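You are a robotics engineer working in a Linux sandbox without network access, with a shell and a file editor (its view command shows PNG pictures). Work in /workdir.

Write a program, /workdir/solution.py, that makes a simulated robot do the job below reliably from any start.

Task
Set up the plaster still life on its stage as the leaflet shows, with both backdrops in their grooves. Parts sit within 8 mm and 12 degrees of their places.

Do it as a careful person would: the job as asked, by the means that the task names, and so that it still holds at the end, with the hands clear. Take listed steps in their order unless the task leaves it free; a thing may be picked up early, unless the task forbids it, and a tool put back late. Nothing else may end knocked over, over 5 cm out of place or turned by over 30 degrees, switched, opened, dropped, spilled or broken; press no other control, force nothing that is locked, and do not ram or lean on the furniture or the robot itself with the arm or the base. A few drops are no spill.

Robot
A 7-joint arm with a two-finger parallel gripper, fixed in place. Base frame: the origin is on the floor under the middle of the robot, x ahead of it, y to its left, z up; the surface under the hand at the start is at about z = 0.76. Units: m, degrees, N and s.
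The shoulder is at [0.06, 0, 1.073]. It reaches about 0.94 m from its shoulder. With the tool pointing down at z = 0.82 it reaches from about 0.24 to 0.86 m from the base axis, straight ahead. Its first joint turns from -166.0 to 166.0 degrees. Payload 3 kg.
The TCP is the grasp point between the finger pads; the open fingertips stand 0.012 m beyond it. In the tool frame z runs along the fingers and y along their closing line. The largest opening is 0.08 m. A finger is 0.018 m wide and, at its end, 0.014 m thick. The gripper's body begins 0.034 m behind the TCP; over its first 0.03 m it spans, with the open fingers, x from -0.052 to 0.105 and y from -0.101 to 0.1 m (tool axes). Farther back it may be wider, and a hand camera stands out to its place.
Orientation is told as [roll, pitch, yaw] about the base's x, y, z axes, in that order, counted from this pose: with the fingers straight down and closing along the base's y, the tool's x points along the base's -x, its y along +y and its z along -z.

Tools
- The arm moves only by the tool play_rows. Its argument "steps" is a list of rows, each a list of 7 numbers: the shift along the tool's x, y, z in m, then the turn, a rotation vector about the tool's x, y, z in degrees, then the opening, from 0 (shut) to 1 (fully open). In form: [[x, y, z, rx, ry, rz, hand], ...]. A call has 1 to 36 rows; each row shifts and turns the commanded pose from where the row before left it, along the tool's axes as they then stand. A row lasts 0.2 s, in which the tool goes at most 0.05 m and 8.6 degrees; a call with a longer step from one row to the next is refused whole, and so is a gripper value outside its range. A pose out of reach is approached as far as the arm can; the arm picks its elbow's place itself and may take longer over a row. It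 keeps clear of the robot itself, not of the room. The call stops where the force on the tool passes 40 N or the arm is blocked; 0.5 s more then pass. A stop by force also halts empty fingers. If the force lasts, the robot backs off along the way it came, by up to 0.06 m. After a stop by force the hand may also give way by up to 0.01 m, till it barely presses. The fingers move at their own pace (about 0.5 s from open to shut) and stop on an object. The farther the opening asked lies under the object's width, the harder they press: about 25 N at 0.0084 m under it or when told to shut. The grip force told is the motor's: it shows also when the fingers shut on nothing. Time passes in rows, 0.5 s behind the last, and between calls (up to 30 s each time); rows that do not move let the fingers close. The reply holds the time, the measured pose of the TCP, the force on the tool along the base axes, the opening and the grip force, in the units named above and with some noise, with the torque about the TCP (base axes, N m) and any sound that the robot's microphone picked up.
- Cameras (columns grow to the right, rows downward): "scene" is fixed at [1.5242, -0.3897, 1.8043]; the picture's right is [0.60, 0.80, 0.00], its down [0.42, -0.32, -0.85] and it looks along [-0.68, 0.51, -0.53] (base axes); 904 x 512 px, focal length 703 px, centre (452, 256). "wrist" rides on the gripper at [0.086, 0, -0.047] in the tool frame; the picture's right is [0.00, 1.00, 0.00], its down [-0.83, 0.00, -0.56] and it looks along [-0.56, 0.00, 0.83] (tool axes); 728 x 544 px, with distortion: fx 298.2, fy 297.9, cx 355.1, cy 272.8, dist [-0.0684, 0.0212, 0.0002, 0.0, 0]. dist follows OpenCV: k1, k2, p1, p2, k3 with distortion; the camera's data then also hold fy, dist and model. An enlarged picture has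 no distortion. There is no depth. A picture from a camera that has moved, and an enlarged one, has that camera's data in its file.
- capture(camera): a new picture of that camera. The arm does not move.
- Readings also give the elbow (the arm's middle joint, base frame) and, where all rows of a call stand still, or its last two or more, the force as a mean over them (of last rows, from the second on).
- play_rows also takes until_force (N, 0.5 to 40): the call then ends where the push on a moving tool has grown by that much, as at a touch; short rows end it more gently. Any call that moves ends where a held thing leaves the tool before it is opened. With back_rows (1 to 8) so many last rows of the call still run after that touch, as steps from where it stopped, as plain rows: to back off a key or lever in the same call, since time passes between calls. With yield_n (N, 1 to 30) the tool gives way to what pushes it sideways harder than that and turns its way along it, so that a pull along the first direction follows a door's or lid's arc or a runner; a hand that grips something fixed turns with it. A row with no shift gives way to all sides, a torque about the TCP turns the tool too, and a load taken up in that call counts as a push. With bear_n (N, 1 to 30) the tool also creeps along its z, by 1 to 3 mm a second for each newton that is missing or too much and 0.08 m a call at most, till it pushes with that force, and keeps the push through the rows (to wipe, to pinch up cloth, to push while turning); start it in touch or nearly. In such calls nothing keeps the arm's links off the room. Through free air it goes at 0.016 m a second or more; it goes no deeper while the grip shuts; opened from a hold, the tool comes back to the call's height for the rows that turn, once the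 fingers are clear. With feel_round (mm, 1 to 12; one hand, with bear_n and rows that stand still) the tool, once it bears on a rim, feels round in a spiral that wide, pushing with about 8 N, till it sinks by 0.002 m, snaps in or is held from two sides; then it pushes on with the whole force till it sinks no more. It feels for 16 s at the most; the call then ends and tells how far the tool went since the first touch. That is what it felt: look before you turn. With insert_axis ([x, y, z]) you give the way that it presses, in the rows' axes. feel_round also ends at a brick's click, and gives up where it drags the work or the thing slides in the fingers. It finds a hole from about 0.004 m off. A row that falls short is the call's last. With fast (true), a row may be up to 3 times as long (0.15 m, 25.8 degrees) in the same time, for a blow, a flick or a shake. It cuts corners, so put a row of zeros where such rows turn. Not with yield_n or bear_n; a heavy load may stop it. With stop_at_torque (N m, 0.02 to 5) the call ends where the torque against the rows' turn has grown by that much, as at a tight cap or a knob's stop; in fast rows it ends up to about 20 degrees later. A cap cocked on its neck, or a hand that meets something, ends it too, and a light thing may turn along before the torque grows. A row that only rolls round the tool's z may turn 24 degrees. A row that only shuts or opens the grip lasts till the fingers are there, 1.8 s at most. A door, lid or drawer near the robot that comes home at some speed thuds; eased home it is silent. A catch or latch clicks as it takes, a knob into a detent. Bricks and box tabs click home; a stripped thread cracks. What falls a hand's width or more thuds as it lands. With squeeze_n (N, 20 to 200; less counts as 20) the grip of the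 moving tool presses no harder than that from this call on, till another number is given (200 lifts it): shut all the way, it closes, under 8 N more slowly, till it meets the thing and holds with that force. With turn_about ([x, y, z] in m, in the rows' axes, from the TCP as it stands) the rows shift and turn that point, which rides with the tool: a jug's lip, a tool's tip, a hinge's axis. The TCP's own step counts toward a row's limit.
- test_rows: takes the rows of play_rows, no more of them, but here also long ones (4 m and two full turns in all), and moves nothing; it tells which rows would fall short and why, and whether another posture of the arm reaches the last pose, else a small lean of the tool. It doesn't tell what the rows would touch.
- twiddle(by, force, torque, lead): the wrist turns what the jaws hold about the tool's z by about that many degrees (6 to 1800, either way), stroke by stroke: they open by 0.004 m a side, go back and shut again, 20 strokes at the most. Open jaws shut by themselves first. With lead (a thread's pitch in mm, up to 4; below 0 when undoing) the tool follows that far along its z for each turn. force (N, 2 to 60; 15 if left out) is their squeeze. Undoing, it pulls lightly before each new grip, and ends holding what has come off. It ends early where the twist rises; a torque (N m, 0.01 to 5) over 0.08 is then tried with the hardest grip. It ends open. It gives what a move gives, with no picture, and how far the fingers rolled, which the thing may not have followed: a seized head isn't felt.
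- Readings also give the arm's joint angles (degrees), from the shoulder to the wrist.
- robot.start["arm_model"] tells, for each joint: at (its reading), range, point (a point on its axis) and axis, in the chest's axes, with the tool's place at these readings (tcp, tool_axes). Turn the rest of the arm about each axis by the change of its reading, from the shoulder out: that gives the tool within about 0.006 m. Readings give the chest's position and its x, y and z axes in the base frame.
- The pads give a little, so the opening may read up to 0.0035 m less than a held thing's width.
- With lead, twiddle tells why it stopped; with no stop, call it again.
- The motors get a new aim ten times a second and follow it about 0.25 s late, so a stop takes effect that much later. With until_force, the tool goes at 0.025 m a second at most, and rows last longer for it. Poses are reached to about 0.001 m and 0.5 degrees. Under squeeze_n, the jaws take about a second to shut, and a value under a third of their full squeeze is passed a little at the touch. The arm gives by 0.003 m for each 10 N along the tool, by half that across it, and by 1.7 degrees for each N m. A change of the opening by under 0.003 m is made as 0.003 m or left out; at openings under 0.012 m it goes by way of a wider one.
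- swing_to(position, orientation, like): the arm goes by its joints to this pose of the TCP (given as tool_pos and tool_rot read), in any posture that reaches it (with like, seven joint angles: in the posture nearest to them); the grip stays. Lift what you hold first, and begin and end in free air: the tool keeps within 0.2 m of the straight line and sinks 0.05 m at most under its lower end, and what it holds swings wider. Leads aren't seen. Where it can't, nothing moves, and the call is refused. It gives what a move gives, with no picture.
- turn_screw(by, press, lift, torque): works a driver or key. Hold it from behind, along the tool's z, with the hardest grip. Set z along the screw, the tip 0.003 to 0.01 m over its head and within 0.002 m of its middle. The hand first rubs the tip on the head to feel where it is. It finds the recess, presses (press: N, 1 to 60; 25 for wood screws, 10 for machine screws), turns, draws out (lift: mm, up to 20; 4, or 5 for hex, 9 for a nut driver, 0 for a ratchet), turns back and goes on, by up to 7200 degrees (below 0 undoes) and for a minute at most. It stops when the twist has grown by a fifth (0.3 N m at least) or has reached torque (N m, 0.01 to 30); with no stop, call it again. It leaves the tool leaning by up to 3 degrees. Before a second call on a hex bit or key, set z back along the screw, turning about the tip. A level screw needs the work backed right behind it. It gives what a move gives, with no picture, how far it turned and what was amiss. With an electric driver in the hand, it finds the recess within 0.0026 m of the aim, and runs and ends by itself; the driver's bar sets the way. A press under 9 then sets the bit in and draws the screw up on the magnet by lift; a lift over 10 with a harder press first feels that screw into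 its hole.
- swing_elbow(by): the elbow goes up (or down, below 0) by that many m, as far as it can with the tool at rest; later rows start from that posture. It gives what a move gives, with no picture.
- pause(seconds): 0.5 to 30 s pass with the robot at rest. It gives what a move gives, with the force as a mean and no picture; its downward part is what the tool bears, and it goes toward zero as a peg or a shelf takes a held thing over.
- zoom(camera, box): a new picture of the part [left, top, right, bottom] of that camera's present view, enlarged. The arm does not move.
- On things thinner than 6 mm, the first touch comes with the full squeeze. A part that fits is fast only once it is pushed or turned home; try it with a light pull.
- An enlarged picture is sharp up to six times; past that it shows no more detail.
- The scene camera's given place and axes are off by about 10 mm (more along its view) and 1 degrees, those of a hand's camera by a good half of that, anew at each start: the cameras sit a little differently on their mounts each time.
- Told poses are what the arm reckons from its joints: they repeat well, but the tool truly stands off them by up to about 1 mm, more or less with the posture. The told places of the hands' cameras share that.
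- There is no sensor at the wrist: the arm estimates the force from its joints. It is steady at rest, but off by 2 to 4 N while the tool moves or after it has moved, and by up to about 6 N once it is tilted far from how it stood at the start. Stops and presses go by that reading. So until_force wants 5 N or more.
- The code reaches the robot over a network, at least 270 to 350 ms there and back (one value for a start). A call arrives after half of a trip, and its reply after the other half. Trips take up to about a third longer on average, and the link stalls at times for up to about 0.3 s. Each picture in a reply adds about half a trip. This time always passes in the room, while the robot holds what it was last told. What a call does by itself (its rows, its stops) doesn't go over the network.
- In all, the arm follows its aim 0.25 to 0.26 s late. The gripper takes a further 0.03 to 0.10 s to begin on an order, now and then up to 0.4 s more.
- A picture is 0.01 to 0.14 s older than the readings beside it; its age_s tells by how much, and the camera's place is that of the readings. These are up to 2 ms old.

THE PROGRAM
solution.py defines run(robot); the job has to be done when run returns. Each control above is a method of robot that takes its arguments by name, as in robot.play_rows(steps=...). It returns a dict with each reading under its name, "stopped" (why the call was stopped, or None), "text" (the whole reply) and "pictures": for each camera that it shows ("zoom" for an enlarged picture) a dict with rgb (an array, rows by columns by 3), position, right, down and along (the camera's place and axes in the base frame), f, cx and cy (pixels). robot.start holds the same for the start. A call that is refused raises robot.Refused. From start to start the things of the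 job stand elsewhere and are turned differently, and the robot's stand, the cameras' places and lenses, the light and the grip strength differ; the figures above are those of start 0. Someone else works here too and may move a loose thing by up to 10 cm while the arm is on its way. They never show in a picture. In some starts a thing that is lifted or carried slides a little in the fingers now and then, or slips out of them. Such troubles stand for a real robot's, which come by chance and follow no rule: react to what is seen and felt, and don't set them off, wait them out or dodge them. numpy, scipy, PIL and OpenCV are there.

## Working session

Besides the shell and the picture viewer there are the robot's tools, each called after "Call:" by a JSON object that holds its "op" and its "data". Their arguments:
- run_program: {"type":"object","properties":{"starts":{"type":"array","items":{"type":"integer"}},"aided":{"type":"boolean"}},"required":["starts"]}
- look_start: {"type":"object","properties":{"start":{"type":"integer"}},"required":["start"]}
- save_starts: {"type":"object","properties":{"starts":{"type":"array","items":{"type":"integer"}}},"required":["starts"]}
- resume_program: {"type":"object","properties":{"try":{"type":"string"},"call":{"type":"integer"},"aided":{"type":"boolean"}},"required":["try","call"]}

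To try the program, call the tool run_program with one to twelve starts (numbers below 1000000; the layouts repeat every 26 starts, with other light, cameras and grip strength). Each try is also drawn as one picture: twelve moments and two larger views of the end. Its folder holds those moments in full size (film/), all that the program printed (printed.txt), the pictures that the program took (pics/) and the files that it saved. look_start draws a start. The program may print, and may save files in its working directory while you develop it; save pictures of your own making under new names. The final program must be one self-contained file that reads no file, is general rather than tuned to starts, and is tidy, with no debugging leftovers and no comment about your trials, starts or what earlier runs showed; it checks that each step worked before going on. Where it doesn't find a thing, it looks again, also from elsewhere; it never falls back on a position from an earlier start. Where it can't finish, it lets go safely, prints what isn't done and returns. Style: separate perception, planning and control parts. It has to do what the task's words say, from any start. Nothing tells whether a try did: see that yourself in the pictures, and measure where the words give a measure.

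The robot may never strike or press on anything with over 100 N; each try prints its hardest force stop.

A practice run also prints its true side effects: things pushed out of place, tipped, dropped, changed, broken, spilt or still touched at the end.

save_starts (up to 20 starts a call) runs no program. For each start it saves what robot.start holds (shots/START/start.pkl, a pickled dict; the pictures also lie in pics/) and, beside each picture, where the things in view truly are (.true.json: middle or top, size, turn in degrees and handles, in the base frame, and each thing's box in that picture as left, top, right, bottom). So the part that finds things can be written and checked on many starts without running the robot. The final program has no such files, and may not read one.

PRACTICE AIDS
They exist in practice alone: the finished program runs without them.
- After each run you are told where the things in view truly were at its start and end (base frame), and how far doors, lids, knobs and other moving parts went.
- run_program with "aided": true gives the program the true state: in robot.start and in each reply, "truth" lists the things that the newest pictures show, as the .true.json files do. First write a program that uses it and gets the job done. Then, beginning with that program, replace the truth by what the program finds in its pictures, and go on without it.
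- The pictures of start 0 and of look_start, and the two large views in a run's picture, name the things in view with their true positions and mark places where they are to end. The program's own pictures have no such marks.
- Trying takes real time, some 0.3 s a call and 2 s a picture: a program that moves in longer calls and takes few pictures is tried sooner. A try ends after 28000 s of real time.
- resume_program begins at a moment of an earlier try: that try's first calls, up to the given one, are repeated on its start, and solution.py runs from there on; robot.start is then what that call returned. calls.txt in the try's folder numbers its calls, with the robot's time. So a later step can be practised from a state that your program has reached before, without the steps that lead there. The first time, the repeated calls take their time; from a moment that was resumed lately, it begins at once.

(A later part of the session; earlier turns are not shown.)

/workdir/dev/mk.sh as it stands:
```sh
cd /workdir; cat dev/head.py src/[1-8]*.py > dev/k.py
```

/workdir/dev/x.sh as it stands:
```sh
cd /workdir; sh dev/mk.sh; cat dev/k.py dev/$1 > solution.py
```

```bash
cd /workdir; cat src/20_vision.py
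```

```text
# ======================================================================================
# Perception: pictures, and fitting the edges of a known shape to them
# ======================================================================================

def ramp(x, zero, one):
    return np.clip((x - zero) / (one - zero), 0, 1)


def told_pose(picture):
    axes = np.stack([picture["right"], picture["down"], picture["along"]], 1)
    return pose(Rotation.from_matrix(axes).as_matrix(), picture["position"])


class Camera:
    """What is learnt about the hand camera.

    Its told poses are the tool's pose times the mount, plus a shift in base axes; truly it sits off
    the mount by the error. Neutral is the warmth of white, level the brightness of the stage."""

    def __init__(self, picture, tool):
        told = told_pose(picture)
        self.mount = pose(tool[:3, :3].T @ told[:3, :3], CAMERA_PLACE)
        self.shift = told[:3, 3] - apply(tool, CAMERA_PLACE)
        self.error = np.eye(4)
        self.neutral, self.level = 0.1, 70.0
        self.f, self.centre = picture["f"], np.array([picture["cx"], picture["cy"]])
        self.size = np.array(picture["rgb"].shape[1::-1])

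    def learn_mount(self, views):
        """Tells the mount from the shift, given views with the tool turned in different ways."""
        A = np.vstack([np.hstack([v.tool[:3, :3], np.eye(3)]) for v in views] + [0.3 * np.eye(3, 6)])
        b = np.concatenate([v.told[:3, 3] - v.tool[:3, 3] for v in views] + [0.3 * CAMERA_PLACE])
        place, self.shift = np.split(np.linalg.lstsq(A, b, rcond=None)[0], 2)
        spin = Rotation.from_matrix([v.tool[:3, :3].T @ v.told[:3, :3] for v in views]).mean()
        self.mount = pose(spin.as_matrix(), place)


class View:
    """One picture of the hand camera, freed of distortion, with the hand masked out."""

    def __init__(self, picture, camera, tool, opening):
        self.camera, self.tool = camera, tool
        self.f, self.centre = picture["f"], np.array([picture["cx"], picture["cy"]])
        self.told = told_pose(picture)
        rgb = picture["rgb"]
        if np.any(picture.get("dist", 0)):
            ideal = np.array([[self.f, 0, self.centre[0]], [0, self.f, self.centre[1]], [0, 0, 1]])
            real = ideal.copy()
            real[1, 1] = picture.get("fy", self.f)
            rgb = cv2.undistort(rgb, real, np.asarray(picture["dist"], float), None, ideal)
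        self.rgb = rgb
        self.clear = self._outside_hand(opening)
        self._layers = {}

    @property
    def pose(self):
        return shifted(self.told, -self.camera.shift) @ self.camera.error

    @property
    def tool_then(self):
        """The tool's pose at the moment of the picture."""
        return shifted(self.told, -self.camera.shift) @ inverse(self.camera.mount)

    @property
    def eye(self):
        return self.pose[:3, 3]

    def project(self, points):
        T = self.pose
        local = (points - T[:3, 3]) @ T[:3, :3]
        return self.centre + self.f * local[..., :2] / np.maximum(local[..., 2:], 1e-3)

    def _outside_hand(self, opening):
        mask = np.ones(self.rgb.shape[:2], np.uint8)
        blocks = hand_blocks(opening)
        for k in range(BLOCKS_IN_VIEW):
            corners = apply(self.tool @ blocks.poses[k], CORNERS * (blocks.halves[k] + 0.002))
            pixels = np.clip(self.project(corners), -20000, 20000).astype(np.int32)
            cv2.fillConvexPoly(mask, cv2.convexHull(pixels), 0)
        return mask

    def colour_terms(self):
        """Smoothed picture, its warmth (log of red over blue) and its brightness."""
        smooth = cv2.GaussianBlur(self.rgb.astype(np.float32), (0, 0), 0.7)
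        return smooth, np.log((smooth[..., 0] + 6) / (smooth[..., 2] + 6)), smooth.mean(2)

    def layer(self, material):
        """Red, green, blue and how much each pixel looks like the material."""
        key = (material, self.camera.neutral)
        if key not in self._layers:
            smooth, warmth, light = self.colour_terms()
            likeness = MATERIALS[material](warmth - self.camera.neutral, light / self.camera.level)
            if len(self._layers) > 3:
                self._layers.pop(next(iter(self._layers)))
            self._layers[key] = np.dstack([smooth, likeness]).astype(np.float32)
        return self._layers[key]

    def sample(self, image, points):
        """The image's values where the points appear; zero outside of it."""
        pixels = self.project(points).reshape(-1, 2).astype(np.float32)
        padded = np.zeros((len(pixels) // 1024 + 1, 1024, 2), np.float32)
        padded.reshape(-1, 2)[:len(pixels)] = pixels
        values = cv2.remap(image, padded, None, cv2.INTER_LINEAR)
        return values.reshape((-1,) + image.shape[2:])[:len(pixels)].reshape(points.shape[:-1] + image.shape[2:])

    def sees(self, points, screens=None):
        """Which points lie in the picture, behind neither the hand nor any of the screens."""
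        seen = self.sample(self.clear, points) > 0
        if screens is not None:
            seen &= ~screens.crossed(self.eye, points)
        return seen

    def likeness(self, material, points):
        return self.sample(self.layer(material), points)[..., 3]


def printed(warm, light):
    """Colourless and full of fine detail."""
    plain = ramp(np.abs(warm), 0.35, 0.2)
    detail = np.abs(light - cv2.GaussianBlur(light, (0, 0), 2.5)) * cv2.erode(plain, np.ones((5, 5)))
    return plain * ramp(cv2.GaussianBlur(detail, (0, 0), 6), 0.03, 0.08)


def plaster(warm, light):
    """Light and colourless; in the shade it is dimmer and a little warmer."""
    bright = ramp(light * np.exp(3.5 * np.clip(warm, -0.15, 0.12)), 0.85, 1.1)
    return bright * ramp(warm, 0.31, 0.2) * ramp(warm, -0.3, -0.2)


def shaded_plaster(warm, light):
    """Between the backdrops, plaster may be as dim as they are."""
    return np.maximum(plaster(warm, light), 0.7 * ramp(warm, 0.4, 0.28) * ramp(warm, -0.3, -0.2) * ramp(light, 0.3, 0.5))


def unshaded(warm, light):
    """The warmth that a dark surface would have outside of the shade."""
    return warm + 0.2 * np.log(np.clip(light, 0.3, 1.0))


MATERIALS = {
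    "print": printed,
    "cloth": lambda warm, light: ramp(warm, 0.6, 0.9),
    "wood": lambda warm, light: ramp(warm, 0.14, 0.26) * ramp(warm, 0.8, 0.6),
    "plaster": plaster,
    "shaded plaster": shaded_plaster,
    "lit plaster": lambda warm, light: plaster(warm, light) * (0.4 + 0.6 * ramp(light, 1.2, 1.7)),
    "slate": lambda warm, light: ramp(unshaded(warm, light), 0.15, 0) * ramp(warm, -0.5, -0.35) * ramp(light, 1.7, 1.3),
    "navy": lambda warm, light: ramp(warm, -0.2, -0.33),
    "grey": lambda warm, light: ramp(unshaded(warm, light), 0.28, 0.16) * ramp(warm, -0.32, -0.2) * ramp(light, 2, 1.5),
    "paper": lambda warm, light: ramp(warm, 0.3, 0.18) * ramp(warm, -0.3, -0.15) * ramp(light, 0.9, 1.3),
}

SMOOTH, SHARP, PAINTED = range(3)


class Outline:
    """Points along a shape's edges, each with its direction and the normals of its two faces.

    For a painted edge the second normal points from its light side to its dark side."""

    def __init__(self, material, spacing):
        self.material, self.spacing = material, spacing
        self.rows = np.zeros((0, 14))

    def add_edge(self, a, b, normal, other, kind):
        a, b = np.asarray(a, float), np.asarray(b, float)
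        length = np.linalg.norm(b - a)
        n = max(1, int(round(length / self.spacing)))
        points = a + (np.arange(n)[:, None] + 0.5) / n * (b - a)
        rest = np.concatenate([unit(b - a), normal, other, [length / n, kind]])
        self.rows = np.vstack([self.rows, np.hstack([points, np.tile(rest, (n, 1))])])

    def add_solid(self, vertices, creases=True):
        """A convex body; without creases, only its silhouette counts."""
        hull = ConvexHull(vertices)
        normals = hull.equations[:, :3]
        for i, neighbours in enumerate(hull.neighbors):
            for k, j in enumerate(neighbours):
                bend = angle_between(normals[i], normals[j])
                if i < j and bend > 0.5:
                    a, b = vertices[np.delete(hull.simplices[i], k)]
                    self.add_edge(a, b, normals[i], normals[j], SHARP if creases and bend > 25 else SMOOTH)
        return self

    def add_patch(self, corners, normal, dark):
        """A flat polygon that is darker, or lighter, than what lies round it."""
        for a, b in zip(corners, np.roll(corners, -1, 0)):
            out = unit(np.cross(b - a, normal))
            out *= np.sign(out @ (a - corners.mean(0)))
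            self.add_edge(a, b, normal, -out if dark else out, PAINTED)
        return self

    def visible(self, T, eye):
        """The edge points that show from the eye, for a stack of poses.

        Gives each one's pose number, place, normal across the line of sight, length and kind;
        points on the silhouette count as SMOOTH."""
        rows, kind = self.rows, self.rows[:, 13]
        sight = apply(inverse(T), eye)[:, None] - rows[:, :3]
        front = np.sum(sight * rows[:, 6:9], -1) > 0
        other = np.sum(sight * rows[:, 9:12], -1) > 0
        rim = (front != other) & (kind != PAINTED)
        k, i = np.nonzero(rim | (front & ((kind == PAINTED) | (other & (kind == SHARP)))))
        across = np.cross(rows[i, 3:6], unit(sight[k, i]))
        length = rows[i, 12] * np.linalg.norm(across, axis=1)
        out = rows[i, 9:12] + rows[i, 6:9] * (kind[i, None] != PAINTED)
        across = unit(across) * np.where(np.sum(across * out, 1, keepdims=True) < 0, -1, 1)
        R = T[k, :3, :3]
        return (k, np.einsum("nij,nj->ni", R, rows[i, :3]) + T[k, :3, 3], np.einsum("nij,nj->ni", R, across),
                length, np.where(rim[k, i], SMOOTH, kind[i]))


class BallOutline:
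    """The silhouette of a ball."""

    def __init__(self, material, radius):
        self.material, self.radius, self.circle = material, radius, ring(1.0, 0.0, 40)

    def visible(self, T, eye):
        sight = eye - T[:, :3, 3]
        sin = self.radius / np.linalg.norm(sight, axis=1)[:, None, None]
        frame = pose(axes_from_z(sight, [0.6, 0.8, 0.0]))
        normals = (apply(frame, self.circle) * np.sqrt(1 - np.minimum(sin, 1) ** 2) + sin * unit(sight)[:, None])
        k = np.repeat(np.arange(len(T)), len(self.circle))
        normals = normals.reshape(-1, 3)
        length = np.full(len(k), 2 * np.pi * self.radius / len(self.circle))
        return k, T[k, :3, 3] + self.radius * normals, normals, length, np.full(len(k), SMOOTH)


Matches = namedtuple("Matches", "pose_number point normal length offset strength")


def match_edges(view, outline, T, reach, screens=None):
    """For each visible edge point, how far across it the picture shows that edge, and how clearly."""
    found = outline.visible(T, view.eye)
    seen = view.sees(found[1], screens)
    k, points, normals, length, kind = (a[seen] for a in found)
    if len(k) == 0:
        return Matches(k, points, normals, length, length, length)
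    pixel = np.median((points - view.eye) @ view.pose[:3, 2]) / view.f
    step = max(reach / 8, 0.8 * pixel)
    n = max(2, int(np.ceil(reach / step)))
    offsets = np.arange(-n - 3, n + 4) * step
    profile = view.sample(view.layer(outline.material), points[:, None] + offsets[:, None] * normals[:, None])
    colour, likeness = profile[..., :3], profile[..., 3]
    drop = colour[:, 1:-3] - colour[:, 3:-1]
    change = np.sqrt(np.einsum("nkc,nkc->nk", drop, drop) / 3)
    painted = kind == PAINTED
    change[painted] = np.maximum(drop[painted].mean(2), 0)
    left, middle, right = change[:, :-2], change[:, 1:-1], change[:, 2:]
    contrast = middle / (colour[:, 3:-3, 1] + 25)
    inside, outside = likeness[:, :-6], likeness[:, 6:]
    fits = np.where((kind == SMOOTH)[:, None], inside * (1 - 0.25 * outside), 0.8 * np.minimum(inside, outside))
    fits[painted] = 1
    strength = fits * contrast ** 2 / (contrast ** 2 + 0.005) * ((middle >= left) & (middle > right))
    liking = strength * np.sqrt(np.minimum(contrast, 0.4)) * np.exp(-(offsets[3:-3] / (n * step)) ** 2)
    best = (np.arange(len(k)), liking.argmax(1))
    bend = np.minimum(left[best] - 2 * middle[best] + right[best], -1e-6)
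    offset = offsets[3:-3][best[1]] + step * np.clip(0.5 * (left[best] - right[best]) / bend, -0.5, 0.5)
    return Matches(k, points, normals, length, offset, strength[best])


FREE = np.eye(6)
ON_LEVEL = FREE[[0, 1, 5]]


def fit_poses(outlines, T, views, reaches, freedom=FREE, screens=None):
    """Moves each of a stack of poses till the edges of a thing's outlines lie on those in the views.

    The rows of freedom are the shifts and turns (base axes, about the shape's middle) allowed."""
    T = np.array(T).reshape(-1, 4, 4)
    damping = freedom @ np.diag([1e-3] * 3 + [2e-6] * 3) @ freedom.T
    for reach in reaches:
        each = [match_edges(view, outline, T, reach, screens) for view in views for outline in outlines]
        m = Matches(*map(np.concatenate, zip(*each)))
        k = m.pose_number
        J = np.hstack([m.normal, np.cross(m.point - T[k, :3, 3], m.normal)]) @ freedom.T
        summing = csr_matrix((m.length * m.strength, (k, np.arange(len(k)))), (len(T), len(k)))
        move = np.zeros((len(T), len(freedom)))
        for scale in (0.6 * reach, 0.3 * reach, 0.2 * reach):
            miss = m.offset - np.sum(J * move[k], 1)
            Jw = J / (1 + (miss[:, None] / scale) ** 2)
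            normal = summing @ (Jw[:, :, None] * J[:, None]).reshape(len(k), len(freedom) ** 2)
            right = summing @ (Jw * m.offset[:, None])
            move = np.linalg.solve(normal.reshape(-1, *damping.shape) + damping, right[..., None])[..., 0]
        move = move @ freedom
        T = pose(Rotation.from_rotvec(move[:, 3:]).as_matrix() @ T[:, :3, :3], T[:, :3, 3] + move[:, :3])
    return T


def edge_support(outlines, T, views, tolerance=0.001, screens=None):
    """For each pose, the share (0 to 1) of the thing's visible edges that the views bear out."""
    T = np.reshape(T, (-1, 4, 4))
    borne, total = np.zeros(len(T)), np.full(len(T), 0.02)
    for view, outline in product(views, outlines):
        slack = max(tolerance, np.linalg.norm(T[0, :3, 3] - view.eye) / view.f)
        m = match_edges(view, outline, T, 2 * slack, screens)
        borne += np.bincount(m.pose_number, m.length * m.strength * np.exp(-0.5 * (m.offset / slack) ** 2), len(T))
        total += np.bincount(m.pose_number, m.length, len(T))
    return borne / total


def best_fit(outlines, T, views, reaches, freedom=FREE, screens=None):
    """Fits many first guesses, dropping the worse ones on the way; gives the best and its support."""
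    T = np.reshape(T, (-1, 4, 4))
    for i in range(0, len(reaches), 2):
        T = fit_poses(outlines, T, views, reaches[i:i + 2], freedom, screens)
        tolerance = max(0.001, reaches[i:i + 2][-1] / 4)
        support = edge_support(outlines, T, views, tolerance, screens)
        order = np.argsort(-support)
        T = T[order[:max(2, len(T) // 3)]]
    return T[0], support[order[0]]
```

```bash
cd /workdir; cat src/30_finding.py src/40_kinematics.py
```

```text
# ======================================================================================
# Perception: finding the things
# ======================================================================================

COARSE = (0.02, 0.015, 0.01, 0.007, 0.004, 0.003, 0.002, 0.002)
FINE = (0.005, 0.003, 0.002, 0.0015)


def stage_outline():
    outline = Outline("slate", 0.005).add_solid(STAGE.corners())
    for backdrop in BACKDROPS.values():
        slot = rectangle(backdrop.half[0] + GROOVE_END_PLAY, GROOVE_HALF_WIDTH, -backdrop.on_stage[2, 3])
        outline.add_patch(apply(backdrop.on_stage, slot), UP, dark=True)
    for out in (LINE_HALF_WIDTH, -LINE_HALF_WIDTH):
        for name, corners in (("cube", rectangle(0.0259 + out, 0.0259 + out)), ("tube", ring(0.023 + out, 0, 36)),
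                              ("prism", ring(0.0261 + out / np.cos(np.pi / 6), 0, 6))):
            outline.add_patch(apply(MARKS[name], corners), UP, dark=out < 0)
    return outline


def part_outline(name, material):
    if name == "ball":
        return BallOutline(material, BALL_RADIUS)
    outline = Outline(material, 0.006 if name in ("cube", "prism") else 0.009).add_solid(VERTICES[name])
    for z in (1, -1) if name == "tube" else ():
        outline.add_patch(ring(BORE_RADIUS, z * HALF_HEIGHT[name], 20), z * UP, dark=True)
    return outline


OUTLINES = {
    "stage": [stage_outline()],
    "board": [Outline("wood", 0.01).add_solid(BOARD.corners())],
    "leaflet": [Outline("paper", 0.01).add_solid(LEAFLET_SHEET.corners())],
    **{name: [Outline(backdrop.material, 0.006).add_solid(CORNERS * backdrop.half, creases=False)]
       for name, backdrop in BACKDROPS.items()},
    **{name: [part_outline(name, "plaster")] for name in PARTS},
}
SHADED_OUTLINES = {name: [part_outline(name, "shaded plaster")] for name in PARTS}


def backdrop_in(base, name):
    """A backdrop's pose in the frame of the stage or of the cast board."""
    return BACKDROPS[name].on_stage if base == "stage" else BACKDROPS[name].on_board


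def gauge_colours(camera, view):
    """First guess of the colour cast and the gain, from the light things in a wide picture."""
    _, warmth, light = view.colour_terms()
    bright = (light > np.percentile(light, 60)) & (warmth < 0.7) & (view.clear > 0)
    camera.neutral = float(np.median(warmth[bright])) - 0.06
    camera.level = 0.5 * float(np.percentile(light, 90))


def gauge_colours_on_stage(camera, stage, views):
    """The colour cast and the gain, from the stage's own colour."""
    points = apply(stage, grid(np.linspace(-0.09, 0.1, 12), np.linspace(-0.07, 0.06, 9), [0]))
    warmth, light = zip(*([np.median(v.sample(term, points)[v.sees(points)]) for term in v.colour_terms()[1:]]
                          for v in views if v.sees(points).any()))
    camera.neutral, camera.level = float(np.median(warmth)) + 0.15, float(np.median(light))


def search_level(views, probes, height, count):
    """The likeliest poses of a thing that stands level, anywhere within the arm's reach.

    A probe is a material and the points of the thing's frame where it should show."""
    cell, size, border = 0.01, 220, 45
    xy = (grid(np.arange(size), np.arange(size)) - size / 2) * cell
    maps = {}
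    for material, points in probes:
        for z in np.unique(points[:, 2].round(3)):
            plane = np.column_stack([xy, np.full(len(xy), height + z)])
            seen = np.array([v.sees(plane) for v in views])
            likeness = np.array([v.likeness(material, plane) for v in views])
            mean = (likeness * seen).sum(0) / np.maximum(seen.sum(0), 1)
            maps[material, z] = np.pad(mean.reshape(size, size).astype(np.float32), border)
    yaws = np.arange(0, 360, 6.0)
    scores = np.ones((len(yaws), size, size), np.float32)
    for score, yaw in zip(scores, yaws):
        for material, points in probes:
            cells = np.round(points @ turn(UP, yaw).T / cell).astype(int) + border
            score *= 0.1 + sum(maps[material, z][i:i + size, j:j + size]
                               for (i, j, _), z in zip(cells, points[:, 2].round(3))) / len(points)
    peaks = np.flatnonzero(scores == ndimage.maximum_filter(scores, 7, mode="wrap"))
    turns, cells = np.divmod(peaks[np.argsort(-scores.ravel()[peaks])[:count]], size * size)
    return pose(turn(UP, yaws[turns]), np.column_stack([xy[cells], np.full(len(cells), height)]))


def slab_probes(material, half_x, half_y):
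    inside = grid(np.linspace(-1, 1, 7) * (half_x - 0.012), np.linspace(-1, 1, 5) * (half_y - 0.012), [0])
    around = grid(np.linspace(-1, 1, 9), np.linspace(-1, 1, 7), [0])
    around = around[np.abs(around).max(1) == 1] * [half_x + 0.015, half_y + 0.015, 0]
    return [(material, inside), ("cloth", around)]


def jolts(shift, yaws=(0,)):
    """Small level moves, to start a fit from."""
    moves = grid([0, -shift, shift], [0, -shift, shift], [0], yaws)
    return pose(turn(UP, moves[:, 3]), moves[:, :3])


def find_base(base, standing, views, screens=None, near=None):
    """The stage or the cast board, with the named backdrops in it: anywhere, and also round where it is expected."""
    outlines = OUTLINES[base]
    probes = slab_probes(outlines[0].material, *BASES[base].halves[0, :2])
    for name in standing:
        half, material, T = BACKDROPS[name].half, BACKDROPS[name].material, backdrop_in(base, name)
        probes.append((material, apply(T, grid(np.linspace(-0.7, 0.7, 5), [0], [-0.4, 0.1, 0.6]) * half)))
        outlines = outlines + [Outline(material, 0.01).add_solid(apply(T, CORNERS * half), creases=False)]
    guesses = search_level(views, probes, TABLE + 2 * BASES[base].halves[0, 2], 8)
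    guesses = [guesses, guesses @ pose(turn(UP, 180)), guesses[:3, None] @ jolts(0.015, [-5, 5])]
    if near is not None:
        guesses.append(near @ jolts(0.025))
    guesses = np.concatenate([np.reshape(T, (-1, 4, 4)) for T in guesses])
    if near is not None:
        guesses = guesses[pose_gap(guesses, near)[1] < 100]
    return best_fit(outlines, guesses, views, COARSE, ON_LEVEL, screens)


def follow_base(base, T, views, screens):
    """Fits the stage or the cast board near this pose. A fit farther off has to be clearly better, and good."""
    near, near_support = best_fit(OUTLINES[base], T, views, FINE + (0.001,), ON_LEVEL, screens)
    guesses = T @ np.concatenate([jolts(0.007), jolts(0.025)[1:]])
    far, far_support = best_fit(OUTLINES[base], guesses, views, COARSE[2:] + (0.001,), ON_LEVEL, screens)
    if far_support < 1.25 * near_support:
        return near, near_support
    return far, far_support * (far_support > 0.5) * (pose_gap(T, far)[0] < 0.015)


def find_leaflet(views):
    lean = turn(EX, -LEAFLET_LEAN)
    sheet = grid(np.linspace(-0.19, 0.19, 9), [0], [0.03, 0.09, 0.15, 0.21, 0.27]) @ lean.T
    around = np.vstack([grid(np.linspace(-0.2, 0.2, 9), [0], [-0.02, 0.325]),
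                        grid([-0.235, 0.235], [0], [0.03, 0.09, 0.15, 0.21, 0.27])]) @ lean.T
    guesses = search_level(views, [("print", sheet), ("cloth", around)], TABLE, 12)
    return best_fit(OUTLINES["leaflet"], guesses, views, (0.04, 0.03) + COARSE, ON_LEVEL)


def fill(material, points, views, screens):
    """The share of the points in the open that show the material."""
    return np.concatenate([v.likeness(material, points)[v.sees(points, screens)] for v in views] + [[0.0]]).mean()


def face_points(name):
    return grid(np.linspace(-0.85, 0.85, 6), [0], np.linspace(-0.75, 0.85, 5)) * BACKDROPS[name].half


def backdrop_fill(name, T, views, screens):
    return ramp(fill(BACKDROPS[name].material, apply(T, face_points(name)), views, screens), 0.45, 0.75)


def fit_in_slot(name, slot, views, screens):
    """A backdrop that stands at a groove: seated in it, with either end still up, or on top; and its support.

    It is given upright, however it leans in the groove's play."""
    cocked = np.degrees(GROOVE_DEPTH / (2 * BACKDROPS[name].half[0]))
    leans = pose(turn(EX, [-2, 0, 2]), np.outer([1, 0, -1], 0.002 * EY))
    freedom = np.vstack([ON_LEVEL, np.append(np.zeros(3), slot[:3, 0])])
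    fits = []
    for tip, rise, starts in ((0, 0, [0]), (cocked, 0.5, [-0.003, -0.012]), (-cocked, 0.5, [0.003, 0.012]), (0, 1, [0])):
        seat = slot @ pose(turn(EY, tip), rise * GROOVE_DEPTH * UP)
        guesses = shifted(seat, np.outer(starts, slot[:3, 0]))[:, None] @ leans
        T, support = best_fit(OUTLINES[name], guesses, views, (0.007,) + FINE + (0.0015,), freedom, screens)
        along, across, _ = apply(inverse(slot), T[:3, 3])
        support *= ramp(abs(across), 0.012, 0.008) * ramp(abs(along) / (0.02 if rise else 0.004), 1.6, 1)
        if rise == 1:
            fits.append((support, flat_pose(*T[:3, 3], yaw_of(T)), T, support))
        elif rise:
            fits.append((support, shifted(seat, along * slot[:3, 0]), T, support))
        else:
            fits.append((1.2 * support, seat, T, support))
    _, upright, T, support = max(fits, key=lambda fit: fit[0])
    trace("seat", name, np.array([f[3] for f in fits]), (inverse(slot) @ T)[:3, 3] * 1000)
    return upright, support * backdrop_fill(name, T, views, screens)


def fit_loose_backdrop(name, guesses, stage, views, screens, solids):
    """The best fit of a backdrop that is in no groove, and its support.

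    It has to rest on something, and must not cover marks of the stage that show."""
    half = BACKDROPS[name].half
    fits = fit_poses(OUTLINES[name], guesses, views, COARSE, FREE, screens)
    supports = edge_support(OUTLINES[name], fits, views, 0.001, screens)
    marks = [(view, match_edges(view, OUTLINES["stage"][0], stage[None], 0.002, screens)) for view in views]
    for k, T in enumerate(fits):
        cover = Blocks(T, half + [-0.006, 0.008, -0.006])
        covered = np.concatenate([m.strength[cover.crossed(view.eye, m.point)] for view, m in marks] + [np.zeros(30)])
        gap = solids.distance(apply(T, grid(np.linspace(-1, 1, 15), [0], np.linspace(-1, 1, 11)) * half)).min()
        supports[k] *= (ramp(covered.mean(), 0.35, 0.15) * backdrop_fill(name, T, views, screens)
                        * ramp(shown(name, T, views, screens), 0.7, 1.4)
                        * ramp(gap, -0.009, -0.004) * ramp(gap, 0.011, 0.006))
    return fits[np.argmax(supports)], supports.max()


def loose_backdrop_guesses(name, views, centre, radius, screens):
    """Poses near the centre, standing, leaning or lying, at which the views show a backdrop's colour up to its rim."""
    half, cell = BACKDROPS[name].half, 0.012
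    steps = np.arange(-radius - 0.13, radius + 0.13, cell)
    heights = TABLE + np.arange(0.002, 0.24, cell)
    points = grid(centre[0] + steps, centre[1] + steps, heights)
    seen = np.array([view.sees(points, screens) for view in views])
    likeness = np.array([view.likeness(BACKDROPS[name].material, points) for view in views])
    volume = ((likeness * seen).sum(0) / np.maximum(seen.sum(0), 1)) ** 3
    middles = points[(volume > 0.5) & (np.linalg.norm((points - centre)[:, :2], axis=1) < radius)]
    volume = volume.reshape(len(steps), len(steps), len(heights))
    rim = grid(np.linspace(-1, 1, 6), [0], np.linspace(-1, 1, 5))
    probes = np.vstack([face_points(name), rim[np.abs(rim).max(1) == 1] * (half + 0.016)])
    guesses, scores = [np.zeros((0, 4, 4))], []
    for yaw, lean, roll in grid(np.arange(0, 360, 12), np.arange(0, 91, 15), [0, 90]):
        R = turn(UP, yaw) @ turn(EX, lean) @ turn(EY, roll)
        at = middles[np.abs(middles[:, 2] - np.abs(R[2]) @ half - BOARD_TOP) < 0.02]
        if len(at):
            cells = np.round((at[:, None] + probes @ R.T - points[0]) / cell).astype(int)
            values = volume[tuple(np.clip(cells, 0, np.array(volume.shape) - 1).transpose(2, 0, 1))]
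            inside, outside = (part.mean(1) for part in np.split(values, [len(face_points(name))], 1))
            guesses.append(pose(R, at[np.argmax(inside - 0.7 * outside)])[None])
            scores.append(np.max(inside - 0.7 * outside))
    return np.concatenate(guesses)[np.argsort(scores)[::-1]]


def calibrate(camera, stage, views):
    """Finds the error of the camera's mount from several views of the stage; gives its pose and support."""
    camera.learn_mount(views)
    outlines = OUTLINES["stage"]
    sightings = []
    for view in views:
        T, _ = best_fit(outlines, stage @ jolts(0.014), [view], COARSE[1:5], FREE[[0, 1, 2, 5]])
        T, support = best_fit(outlines, T, [view], COARSE[3:] + (0.001,))
        if support > 0.45:
            sightings.append((view, inverse(view.pose) @ T))
    if len(sightings) < 4:
        return stage, 0.0
    for scale in (0.02, 0.004, 0.001, 0.0004, 0.0004):
        rows, offsets, weights = [], [], []
        for view, sighting in sightings:
            seen = view.pose @ sighting
            m = match_edges(view, outlines[0], seen[None], 0.001)
            expected = apply(stage @ inverse(seen), m.point)
            R = view.pose[:3, :3]
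            of_stage = np.hstack([m.normal, np.cross(expected - stage[:3, 3], m.normal)]) @ ON_LEVEL.T
            rows.append(np.hstack([of_stage, -m.normal @ R, -np.cross(m.point - view.eye, m.normal) @ R]))
            offsets.append(m.offset + np.sum((m.point - expected) * m.normal, 1))
            weights.append(m.length * m.strength)
        J, offset, weight = map(np.concatenate, (rows, offsets, weights))
        Jw = J * (weight / (1 + (offset / scale) ** 2))[:, None]
        move = np.linalg.solve(Jw.T @ J + np.diag([1e-4, 1e-4, 1e-6] + [3e-4] * 3 + [1e-5] * 3), Jw.T @ offset)
        stage = pose(turn(UP, np.degrees(move[2])) @ stage[:3, :3], stage[:3, 3] + [move[0], move[1], 0])
        camera.error = camera.error @ nudge(move[3:])
    return stage, edge_support(outlines, stage, views)[0]


def plaster_spots(views, centre, radius, screens, solids):
    """Places near the centre where every view shows a patch of plaster with something else round it; best first."""
    cell = 0.006
    steps = np.arange(-radius, radius, cell)
    heights = TABLE + np.array([0.02, 0.034, 0.048, 0.07, 0.09])
    points = grid(centre[0] + steps, centre[1] + steps, heights)
    cores, contrasts = [], []
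    for view in views:
        scale = view.f / max((np.append(centre[:2], BOARD_TOP) - view.eye) @ view.pose[:3, 2], 0.1)
        bore = cv2.getStructuringElement(cv2.MORPH_ELLIPSE, (int(BORE_RADIUS * scale) * 2 + 3,) * 2)
        white = view.layer("lit plaster")[..., 3]
        white = cv2.morphologyEx(cv2.medianBlur(white, 5), cv2.MORPH_CLOSE, bore)
        core = view.sample(cv2.GaussianBlur(white, (0, 0), 0.007 * scale), points)
        wide = view.sample(cv2.blur(white, (int(0.1 * scale),) * 2), points)
        seen = view.sees(points, screens)
        cores.append(np.where(seen, core, np.nan))
        contrasts.append(np.where(seen, core - wide, np.nan))
    seen = np.isfinite(cores).sum(0)
    core = np.nansum(cores, 0) / np.maximum(seen, 1)
    score = core ** 3 * np.nansum(contrasts, 0) / (seen + 1) * (solids.distance(points) > 0.012)
    score = score.reshape(len(steps), len(steps), len(heights))
    peaks = np.flatnonzero((score == ndimage.maximum_filter(score, (9, 9, 7))) & (score > 0.03))
    return points[peaks[np.argsort(-score.ravel()[peaks])]]


def leaning(tilt, count):
    """Rotations that lean the z axis by this much, toward evenly spread sides."""
    return turn(UP, np.arange(count) * 360 / count) @ turn(EY, tilt)


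def spun(rotations, degrees):
    return np.concatenate([rotations @ turn(UP, d) for d in degrees])


ATTITUDES = {
    "cube": np.concatenate([spun(leaning(0, 1), (0, 22, 45, 67)), spun(leaning(24, 8), (0, 30, 60))]),
    "tube": np.concatenate([leaning(0, 1), leaning(25, 6), leaning(55, 10), leaning(90, 16)[:8]]),
    "cone": np.concatenate([leaning(0, 1), leaning(25, 8), leaning(65, 8), leaning(105, 14)]),
    "ball": leaning(0, 1),
    "prism": spun(np.concatenate([leaning(0, 1), leaning(25, 6), leaning(90, 16)[:8]]), (0, 30)),
}


def surface_points(vertices):
    """Points spread over a part's surface, drawn in a little."""
    hull, spread = ConvexHull(vertices), np.random.default_rng(0)
    faces = vertices[hull.simplices]
    areas = np.linalg.norm(np.cross(faces[:, 1] - faces[:, 0], faces[:, 2] - faces[:, 0]), axis=1)
    faces = faces[spread.choice(len(faces), 300, p=areas / areas.sum())]
    points = np.sum(faces * spread.dirichlet([1, 1, 1], len(faces))[..., None], 1)
    return points - 0.003 * unit(points - points.mean(0))


BODIES = {name: surface_points(vertices) for name, vertices in VERTICES.items()}


def shown(name, T, views, screens):
    """How many views' worth of a thing's edges lie in the open."""
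    total = 0.0
    for view in views:
        _, points, _, length, _ = OUTLINES[name][0].visible(T[None], view.eye)
        total += length @ view.sees(points, screens) / length.sum()
    return total


def plaster_support(name, T, views, screens, solids):
    """How well a part at this pose is borne out: by its edges, by plaster all over it, and by resting on something."""
    filled = fill("plaster", apply(T, BODIES[name]), views, screens)
    gap = solids.distance(apply(T, VERTICES[name])).min()
    edges = edge_support(OUTLINES[name], T, views, 0.001, screens)[0]
    return edges * ramp(filled, 0.45, 0.85) * ramp(gap, 0.012, 0.004) * ramp(gap, -0.014, -0.006)


def identify_part(spot, views, screens, solids):
    """The part, lying any way, that fits a spot of plaster best: its name, pose and support."""
    fits = []
    for name, R in ATTITUDES.items():
        T, _ = best_fit(OUTLINES[name], pose(R, spot - R @ BODIES[name].mean(0)), views, COARSE, FREE, screens)
        seen = ramp(shown(name, T, views, screens), 0.7, 1.7)
        fits.append((name, T, seen * plaster_support(name, T, views, screens, solids)))
    return max(fits, key=lambda fit: fit[2])


def follow_part(name, T, views, screens, solids, freedom=FREE):
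    """Fits a part that should be near this pose; gives its pose and support."""
    guesses = shifted(T, jolts(0.006)[:, :3, 3])
    T, _ = best_fit(OUTLINES[name], guesses, views, COARSE[3:] + (0.0015,), freedom, screens)
    return T, plaster_support(name, T, views, screens, solids)


def follow_staged_part(name, T, views, screens):
    """Fits a part that should stand upright on the stage near this pose, maybe in deep shade."""
    T, edges = best_fit(SHADED_OUTLINES[name], T @ jolts(0.006), views, COARSE[3:] + (0.0015,), ON_LEVEL, screens)
    return T, edges * ramp(fill("plaster", apply(T, BODIES[name]), views, screens), 0.15, 0.35)


def shows_cloth(view, points):
    """Whether the view shows the table's cloth at each of the points."""
    red, green, blue = np.log(view.sample(cv2.GaussianBlur(view.rgb, (0, 0), view.f / 130), points) + 6.0).T
    return view.sees(points) & (green - blue > 0.45) & (red - green > 0.1) & (red - green < 0.8)


# ======================================================================================
# Planning: the arm's kinematics
# ======================================================================================

STRETCHED_ELBOW = 32.0


class Kinematics:
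    """Forward and inverse kinematics of the arm, for many poses at once."""

    def __init__(self, start):
        model = start["arm_model"]
        chest = pose(np.array(start["chest axes"]).T, start["chest position"])
        self.at = np.array(model["at"])
        self.low, self.high = np.array(model["range"]).T
        self.points = apply(chest, model["point"])
        self.axes = unit(np.array(model["axis"]) @ chest[:3, :3].T)
        tool_axes = Rotation.from_matrix(np.array(model["tool_axes"]).T).as_matrix()
        self.tool = chest @ pose(tool_axes, model["tcp"])
        self.shoulder = self.points[1]
        self.cross = np.array([np.cross(np.eye(3), a) for a in self.axes])

    def outward(self, points):
        """The level direction from the shoulder to each point."""
        return unit((points - self.shoulder) * [1, 1, 0])

    def forward(self, q):
        """Tool poses, joint points and joint axes for joint angles (n, 7)."""
        angle = np.radians(np.atleast_2d(q) - self.at)
        sin, cos = np.sin(angle)[..., None, None], np.cos(angle)[..., None, None]
        turns = np.eye(3) + sin * self.cross + (1 - cos) * (self.cross @ self.cross)
        moves = pose(turns, self.points - (turns @ self.points[..., None])[..., 0])
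        for i in range(1, 7):
            moves[:, i] = moves[:, i - 1] @ moves[:, i]
        points, axes = ((moves[..., :3, :3] @ vectors[..., None])[..., 0] for vectors in (self.points, self.axes))
        return moves[:, -1] @ self.tool, points + moves[..., :3, 3], axes

    def _first_guess(self, T):
        out = T[:, :3, 3] - 0.2 * T[:, :3, 2] - self.shoulder
        q = np.tile([0.0, 20.0, 0.0, 100.0, 0.0, 60.0, 0.0], (len(T), 1))
        q[:, 0] = np.degrees(np.arctan2(out[:, 1], out[:, 0]))
        rest = np.swapaxes(self.forward(q)[0][:, :3, :3], 1, 2) @ T[:, :3, :3]
        q[:, 6] = np.degrees(np.arctan2(rest[:, 1, 0] - rest[:, 0, 1], rest[:, 0, 0] + rest[:, 1, 1]))
        return q

    def solve(self, T, guess=None):
        """Elbow-up joint angles for the poses, and the degrees to spare at the tightest joint.

        The spare is negative where a pose is out of reach."""
        T = T.reshape(-1, 4, 4)
        q = self._first_guess(T) if guess is None else np.array(np.broadcast_to(guess, (len(T), 7)))
        low, high = self.low.copy(), self.high
        low[3] = STRETCHED_ELBOW
        for step in range(16):
            now, points, axes = self.forward(q)
            spin = rotation_vector(T[:, :3, :3] @ np.swapaxes(now[:, :3, :3], 1, 2))
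            error = np.hstack([T[:, :3, 3] - now[:, :3, 3], 0.3 * spin])[..., None]
            Jt = np.concatenate([np.cross(axes, now[:, None, :3, 3] - points), 0.3 * axes], 2)
            J = np.swapaxes(Jt, 1, 2)
            wish = np.zeros((len(T), 7, 1))
            if step < 11:
                wish[:, 2, 0] = -0.5 * np.radians(q[:, 2])
            dq = wish + Jt @ np.linalg.solve(J @ Jt + 2e-4 * np.eye(6), error - J @ wish)
            dq = np.degrees(dq[..., 0])
            q += dq * np.minimum(1, 25 / np.maximum(np.abs(dq).max(1, keepdims=True), 1e-9))
            q[:, :6] = np.clip(q[:, :6], low[:6], high[:6])
        middle = (low[6] + high[6]) / 2
        if guess is None:
            q[:, 6] = middle + wrapped(q[:, 6] - middle)
        spare = np.minimum(q - low, high - q).min(1)
        miss = np.linalg.norm(error[..., 0], axis=1)
        return q, np.where(miss < 0.001, spare, -1000 * miss)
```

```bash
cd /workdir; for s in 13 9 18; do echo == $s; grep -E "INJECT|beside|dip|s down|PRINT|placed" runs/019_start$s/trace.txt | cut -c1-120 | head -60; done
```

```text
== 13
  36  130s INJECT [0.,0.,0.]
  42  149s beside 12 True
  46  156s dip -0.666 -4.9 [-0.5,0.1,0.2]
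  48  164s down [-0.73,-0.022,0.769] [0.,-2.1,2.7]
  55  178s placed wide backdrop (1.57e-16,3.42e-06)
  68  206s INJECT [0.,0.,0.]
  74  226s beside 11.6 True
  78  233s dip -0.763 0 [1.5,-0.3,2.3]
  80  240s dip 0.563 -5.8 [0.,0.4,1.4]
  82  247s down [-0.302,-0.023,0.706] [-0.7,0.2,2.4]
  89  263s placed narrow backdrop (2.22e-16,4.35e-06)
 102  294s INJECT [2.5,1.,0.]
 109  321s beside 11.4 True
 113  328s dip 0.296 -6.7 [1.8,1.1,1.7]
 115  335s down [0.035,0.273,1.286] [0.7,0.6,2.7]
 122  353s placed wide backdrop (1.14e-16,4.18e-06)
 135  388s INJECT [-2.5,-1.,0.]
 141  407s beside 11.8 True
 145  414s dip 0.131 -0.1 [0.8,0.8,1.8]
 147  420s dip 0.437 0 [0.8,-0.2,2.]
 149  428s dip -0.173 -5.5 [1.7,2.2,1.9]
 151  435s down [0.566,0.377,0.206] [1.5,2.2,6.4]
 158  449s placed narrow backdrop (1.57e-16,3.82e-06)
 171  487s INJECT [0.,1.5,0.]
 177  506s beside 11.6 True
 181  513s dip -0.463 -5.8 [0.3,-2.7,1.7]
 183  520s down [0.619,-0.413,0.219] [0.5,-2.2,1.5]
 190  535s placed wide backdrop (2.48e-16,4.83e-06)
 203  563s INJECT [0.,-1.5,0.]
 209  582s beside 11.8 True
 213  590s dip -0.249 -6 [0.9,-0.2,1.5]
 215  596s down [0.352,-0.422,0.785] [1.1,-0.8,6.8]
 222  613s placed narrow backdrop (1.24e-16,4.83e-06)
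 233  641s INJECT [2.,2.5,0.]
 240  666s beside 11.5 True
 244  673s dip -0.273 -6.3 [1.4,-0.4,1.9]
 246  680s down [0.3,0.5,1.7] [1.1,-0.5,2.3]
 253  698s placed wide backdrop (2.24e-16,4.35e-06)
 266  733s INJECT [-2.,-2.5,0.]
 272  752s beside 11.6 True
 276  759s dip 0.297 0.1 [1.4,-1.2,2.4]
 278  765s dip 0.496 0 [0.4,-0.2,2.2]
 280  773s dip 0.694 -5.9 [1.2,2.1,2.1]
 282  780s down [0.945,0.118,0.304] [1.5,2.2,3.]
 289  794s placed narrow backdrop (2.22e-16,4.18e-06)
 302  832s INJECT [0.,0.,0.]
 308  851s beside 11.4 True
 312  858s dip -0.0583 -6.1 [0.5,-2.1,0.4]
 314  865s down [-0.076,-0.015,0.519] [0.5,-1.6,2.3]
 321  879s placed wide backdrop (4.44e-16,5.92e-06)
 334  908s INJECT [0.,0.,0.]
 340  927s beside 11.8 True
 344  934s dip -0.0302 -0.2 [0.1,-0.9,2.6]
 346  940s dip 0.556 -5.9 [0.,-1.,0.6]
 348  947s down [0.112,-0.196,0.749] [-0.4,0.4,1.4]
 355  964s placed narrow backdrop (5e-16,6.5e-06)
 355  964s PRINT Not done: cube, tube, cone, ball, prism.
== 9
  36  110s INJECT [0.,0.,0.]
  42  128s beside 12 True
  46  135s dip -0.236 -6 [-2.8,-1.9,-2.7]
  48  142s down [0.127,-0.025,0.056] [-1.3,-0.8,-0.5]
  55  158s placed wide backdrop (1.59e-16,0)
  67  187s INJECT [0.,0.,0.]
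  73  205s beside 12 True
  77  212s dip 0.153 0.1 [-1.1,-1.4,-2.6]
  79  218s dip -0.263 -5.2 [0.,-1.5,-2.7]
  81  225s down [-0.144,-0.052,0.683] [0.2,-0.4,-0.5]
  88  241s placed narrow backdrop (1.14e-16,2.41e-06)
 101  280s INJECT [2.5,1.,0.]
 107  299s beside 12 True
 111  305s dip 0.282 0.2 [-1.,-0.7,-0.7]
 113  312s dip 0.181 -6.6 [1.2,1.6,-2.1]
 115  318s down [0.48,0.365,0.148] [-1.2,0.4,0.1]
 122  334s placed wide backdrop (1.57e-16,3.19e-06)
 135  366s INJECT [-2.5,-1.,0.]
 141  383s beside 12 True
 145  389s dip 0.143 0 [-1.5,-1.7,-1.]
 147  395s dip -0.67 -0.1 [-1.6,-1.7,-0.3]
 149  403s dip 0.609 -5.5 [-0.9,1.,-1.]
 151  410s down [0.35,-0.18,0.403] [1.8,-1.2,-1.3]
 158  424s placed narrow backdrop (1.24e-16,4.83e-06)
 171  456s INJECT [0.,1.5,0.]
 177  474s beside 11.2 True
 181  482s dip -0.00253 -5.7 [-1.3,-2.3,-2.1]
 183  488s down [-0.929,-0.446,0.565] [0.1,-0.1,0.1]
 190  504s placed wide backdrop (1.14e-16,6.61e-06)
 203  536s INJECT [0.,-1.5,0.]
 209  553s beside 11.6 True
 213  560s dip -0.165 0.2 [-0.3,-1.3,-0.5]
 215  567s dip 0.234 -0.1 [-0.4,-1.,-1.4]
 217  575s dip 0.37 -5.5 [2.2,-3.7,-1.8]
 219  582s down [-0.645,-0.61,0.621] [-1.3,-1.,-2.4]
 226  599s placed narrow backdrop (3.43e-16,7.24e-06)
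 239  628s INJECT [2.,2.5,0.]
 245  645s beside 12.2 True
 249  652s dip 0.821 -6.2 [0.7,-1.4,-4.5]
 251  659s down [-0.344,0.652,0.435] [-0.9,-0.9,-2.1]
 258  678s placed wide backdrop (2.48e-16,5.66e-06)
 271  710s INJECT [-2.,-2.5,0.]
 277  727s beside 11.7 True
 281  734s dip 0.654 0.2 [-1.3,-2.5,-2.3]
 283  740s dip -0.356 0.1 [-0.8,-0.7,-2.3]
 285  749s dip -0.143 -0.6 [-2.1,-1.9,-0.4]
 290  762s beside 11.6 True
 294  769s dip 0.842 -0.3 [-1.9,-0.9,-2.3]
 296  775s dip -0.306 -0.6 [-2.,-1.2,-2.5]
 298  783s dip 0.392 -5.7 [1.2,0.,-1.7]
 300  789s down [0.171,0.119,1.423] [1.8,-0.8,-2.1]
 307  803s placed narrow backdrop (1.92e-16,6.39e-06)
 320  836s INJECT [0.,0.,0.]
 326  854s beside 11.8 True
 330  862s dip 0.988 -6.4 [-1.8,0.,-3.4]
 332  869s down [-0.326,0.308,0.363] [-0.4,-0.7,-1.9]
 339  884s placed wide backdrop (3.68e-16,9.35e-06)
 352  912s INJECT [0.,0.,0.]
 358  932s beside 10.7 True
 362  939s dip -0.544 -5.3 [-1.9,-0.1,-2.4]
== 18
  56  189s INJECT [0.,0.,0.]
  62  211s beside 11.1 True
  66  219s dip 0.112 -5.9 [0.,-0.5,-0.2]
  68  226s down [0.797,0.007,0.742] [-0.2,-0.9,1.3]
  75  242s placed wide backdrop (1.57e-16,4.68e-06)
  88  283s INJECT [0.,0.,0.]
  94  302s beside 12.1 True
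  98  309s dip 0.221 -5.8 [0.3,-0.9,1.2]
 100  316s down [0.703,0.093,0.346] [1.,-0.8,2.6]
 107  334s placed narrow backdrop (1.57e-16,4.83e-06)
 120  368s INJECT [2.5,1.,0.]
 126  386s beside 11.8 True
 130  393s dip 0.293 -5.6 [0.5,-0.3,-0.3]
 132  401s down [0.266,0.48,0.275] [0.4,0.,1.8]
 139  414s placed wide backdrop (4.16e-17,3.42e-06)
 152  454s INJECT [-2.5,-1.,0.]
 158  472s beside 11.6 True
 162  479s dip 0.421 0.3 [0.7,-1.,1.7]
 164  486s dip -0.0766 -0.3 [0.2,-1.1,1.6]
 166  494s dip 0.0415 -6 [-0.3,0.5,-0.1]
 168  501s down [0.689,-0.238,0.093] [0.4,0.5,0.3]
 175  516s placed narrow backdrop (1.24e-16,2.7e-06)
 188  545s INJECT [0.,1.5,0.]
 194  566s beside 11.5 True
 198  574s dip -0.827 -5.9 [0.3,-1.5,0.1]
 200  580s down [0.129,-0.154,1.09] [-0.9,-0.9,0.6]
 207  597s placed wide backdrop (2.48e-16,4.52e-06)
 220  634s INJECT [0.,-1.5,0.]
 226  653s beside 11.4 True
 230  660s dip 0.21 -5.8 [0.8,-0.9,1.2]
 232  668s down [0.375,0.026,0.759] [0.2,-0.8,3.]
 239  684s placed narrow backdrop (2.48e-16,4.83e-06)
 252  714s INJECT [2.,2.5,0.]
 258  733s beside 12 True
 262  741s dip -0.277 -6.6 [0.1,-1.3,-0.3]
 264  748s down [0.21,-0.289,1.146] [-0.8,-0.7,1.1]
 271  763s placed wide backdrop (1.39e-16,5.66e-06)
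 284  803s INJECT [-2.,-2.5,0.]
 290  821s beside 11.8 True
 294  828s dip 0.291 0.1 [-0.3,0.2,0.8]
 296  834s dip -0.489 0 [1.2,0.3,2.]
 298  842s dip -0.19 -0.2 [-0.5,-1.9,0.4]
 303  855s beside 11.4 True
 307  861s dip -0.261 0.1 [0.8,0.4,0.7]
 309  868s dip 0.885 -6.4 [1.3,0.8,0.6]
 311  875s down [0.78,-0.867,1.012] [-0.6,1.4,1.2]
 318  889s placed narrow backdrop (2.99e-16,6.39e-06)
 331  921s INJECT [0.,0.,0.]
 337  942s beside 11.7 True
 341  950s dip 0.685 -6 [0.3,0.1,0.5]
 343  956s down [0.611,-0.264,0.549] [0.3,-0.3,2.]
 350  973s placed wide backdrop (2.48e-16,4.18e-06)
 363 1009s INJECT [0.,0.,0.]
 369 1029s beside 12 True
 373 1036s dip 0.715 -4.8 [1.5,-0.6,0.6]
 375 1043s down [0.643,-0.488,0.231] [1.3,-0.4,2.8]
 382 1060s placed narrow backdrop (2.72e-16,4.18e-06)
 382 1060s PRINT Not done: cube, tube, cone, ball, prism.
```

```bash
cd /workdir; sh dev/x.sh wrap.py; python -c "import solution"; cp -r src src_020
```

```text
(no output)
```

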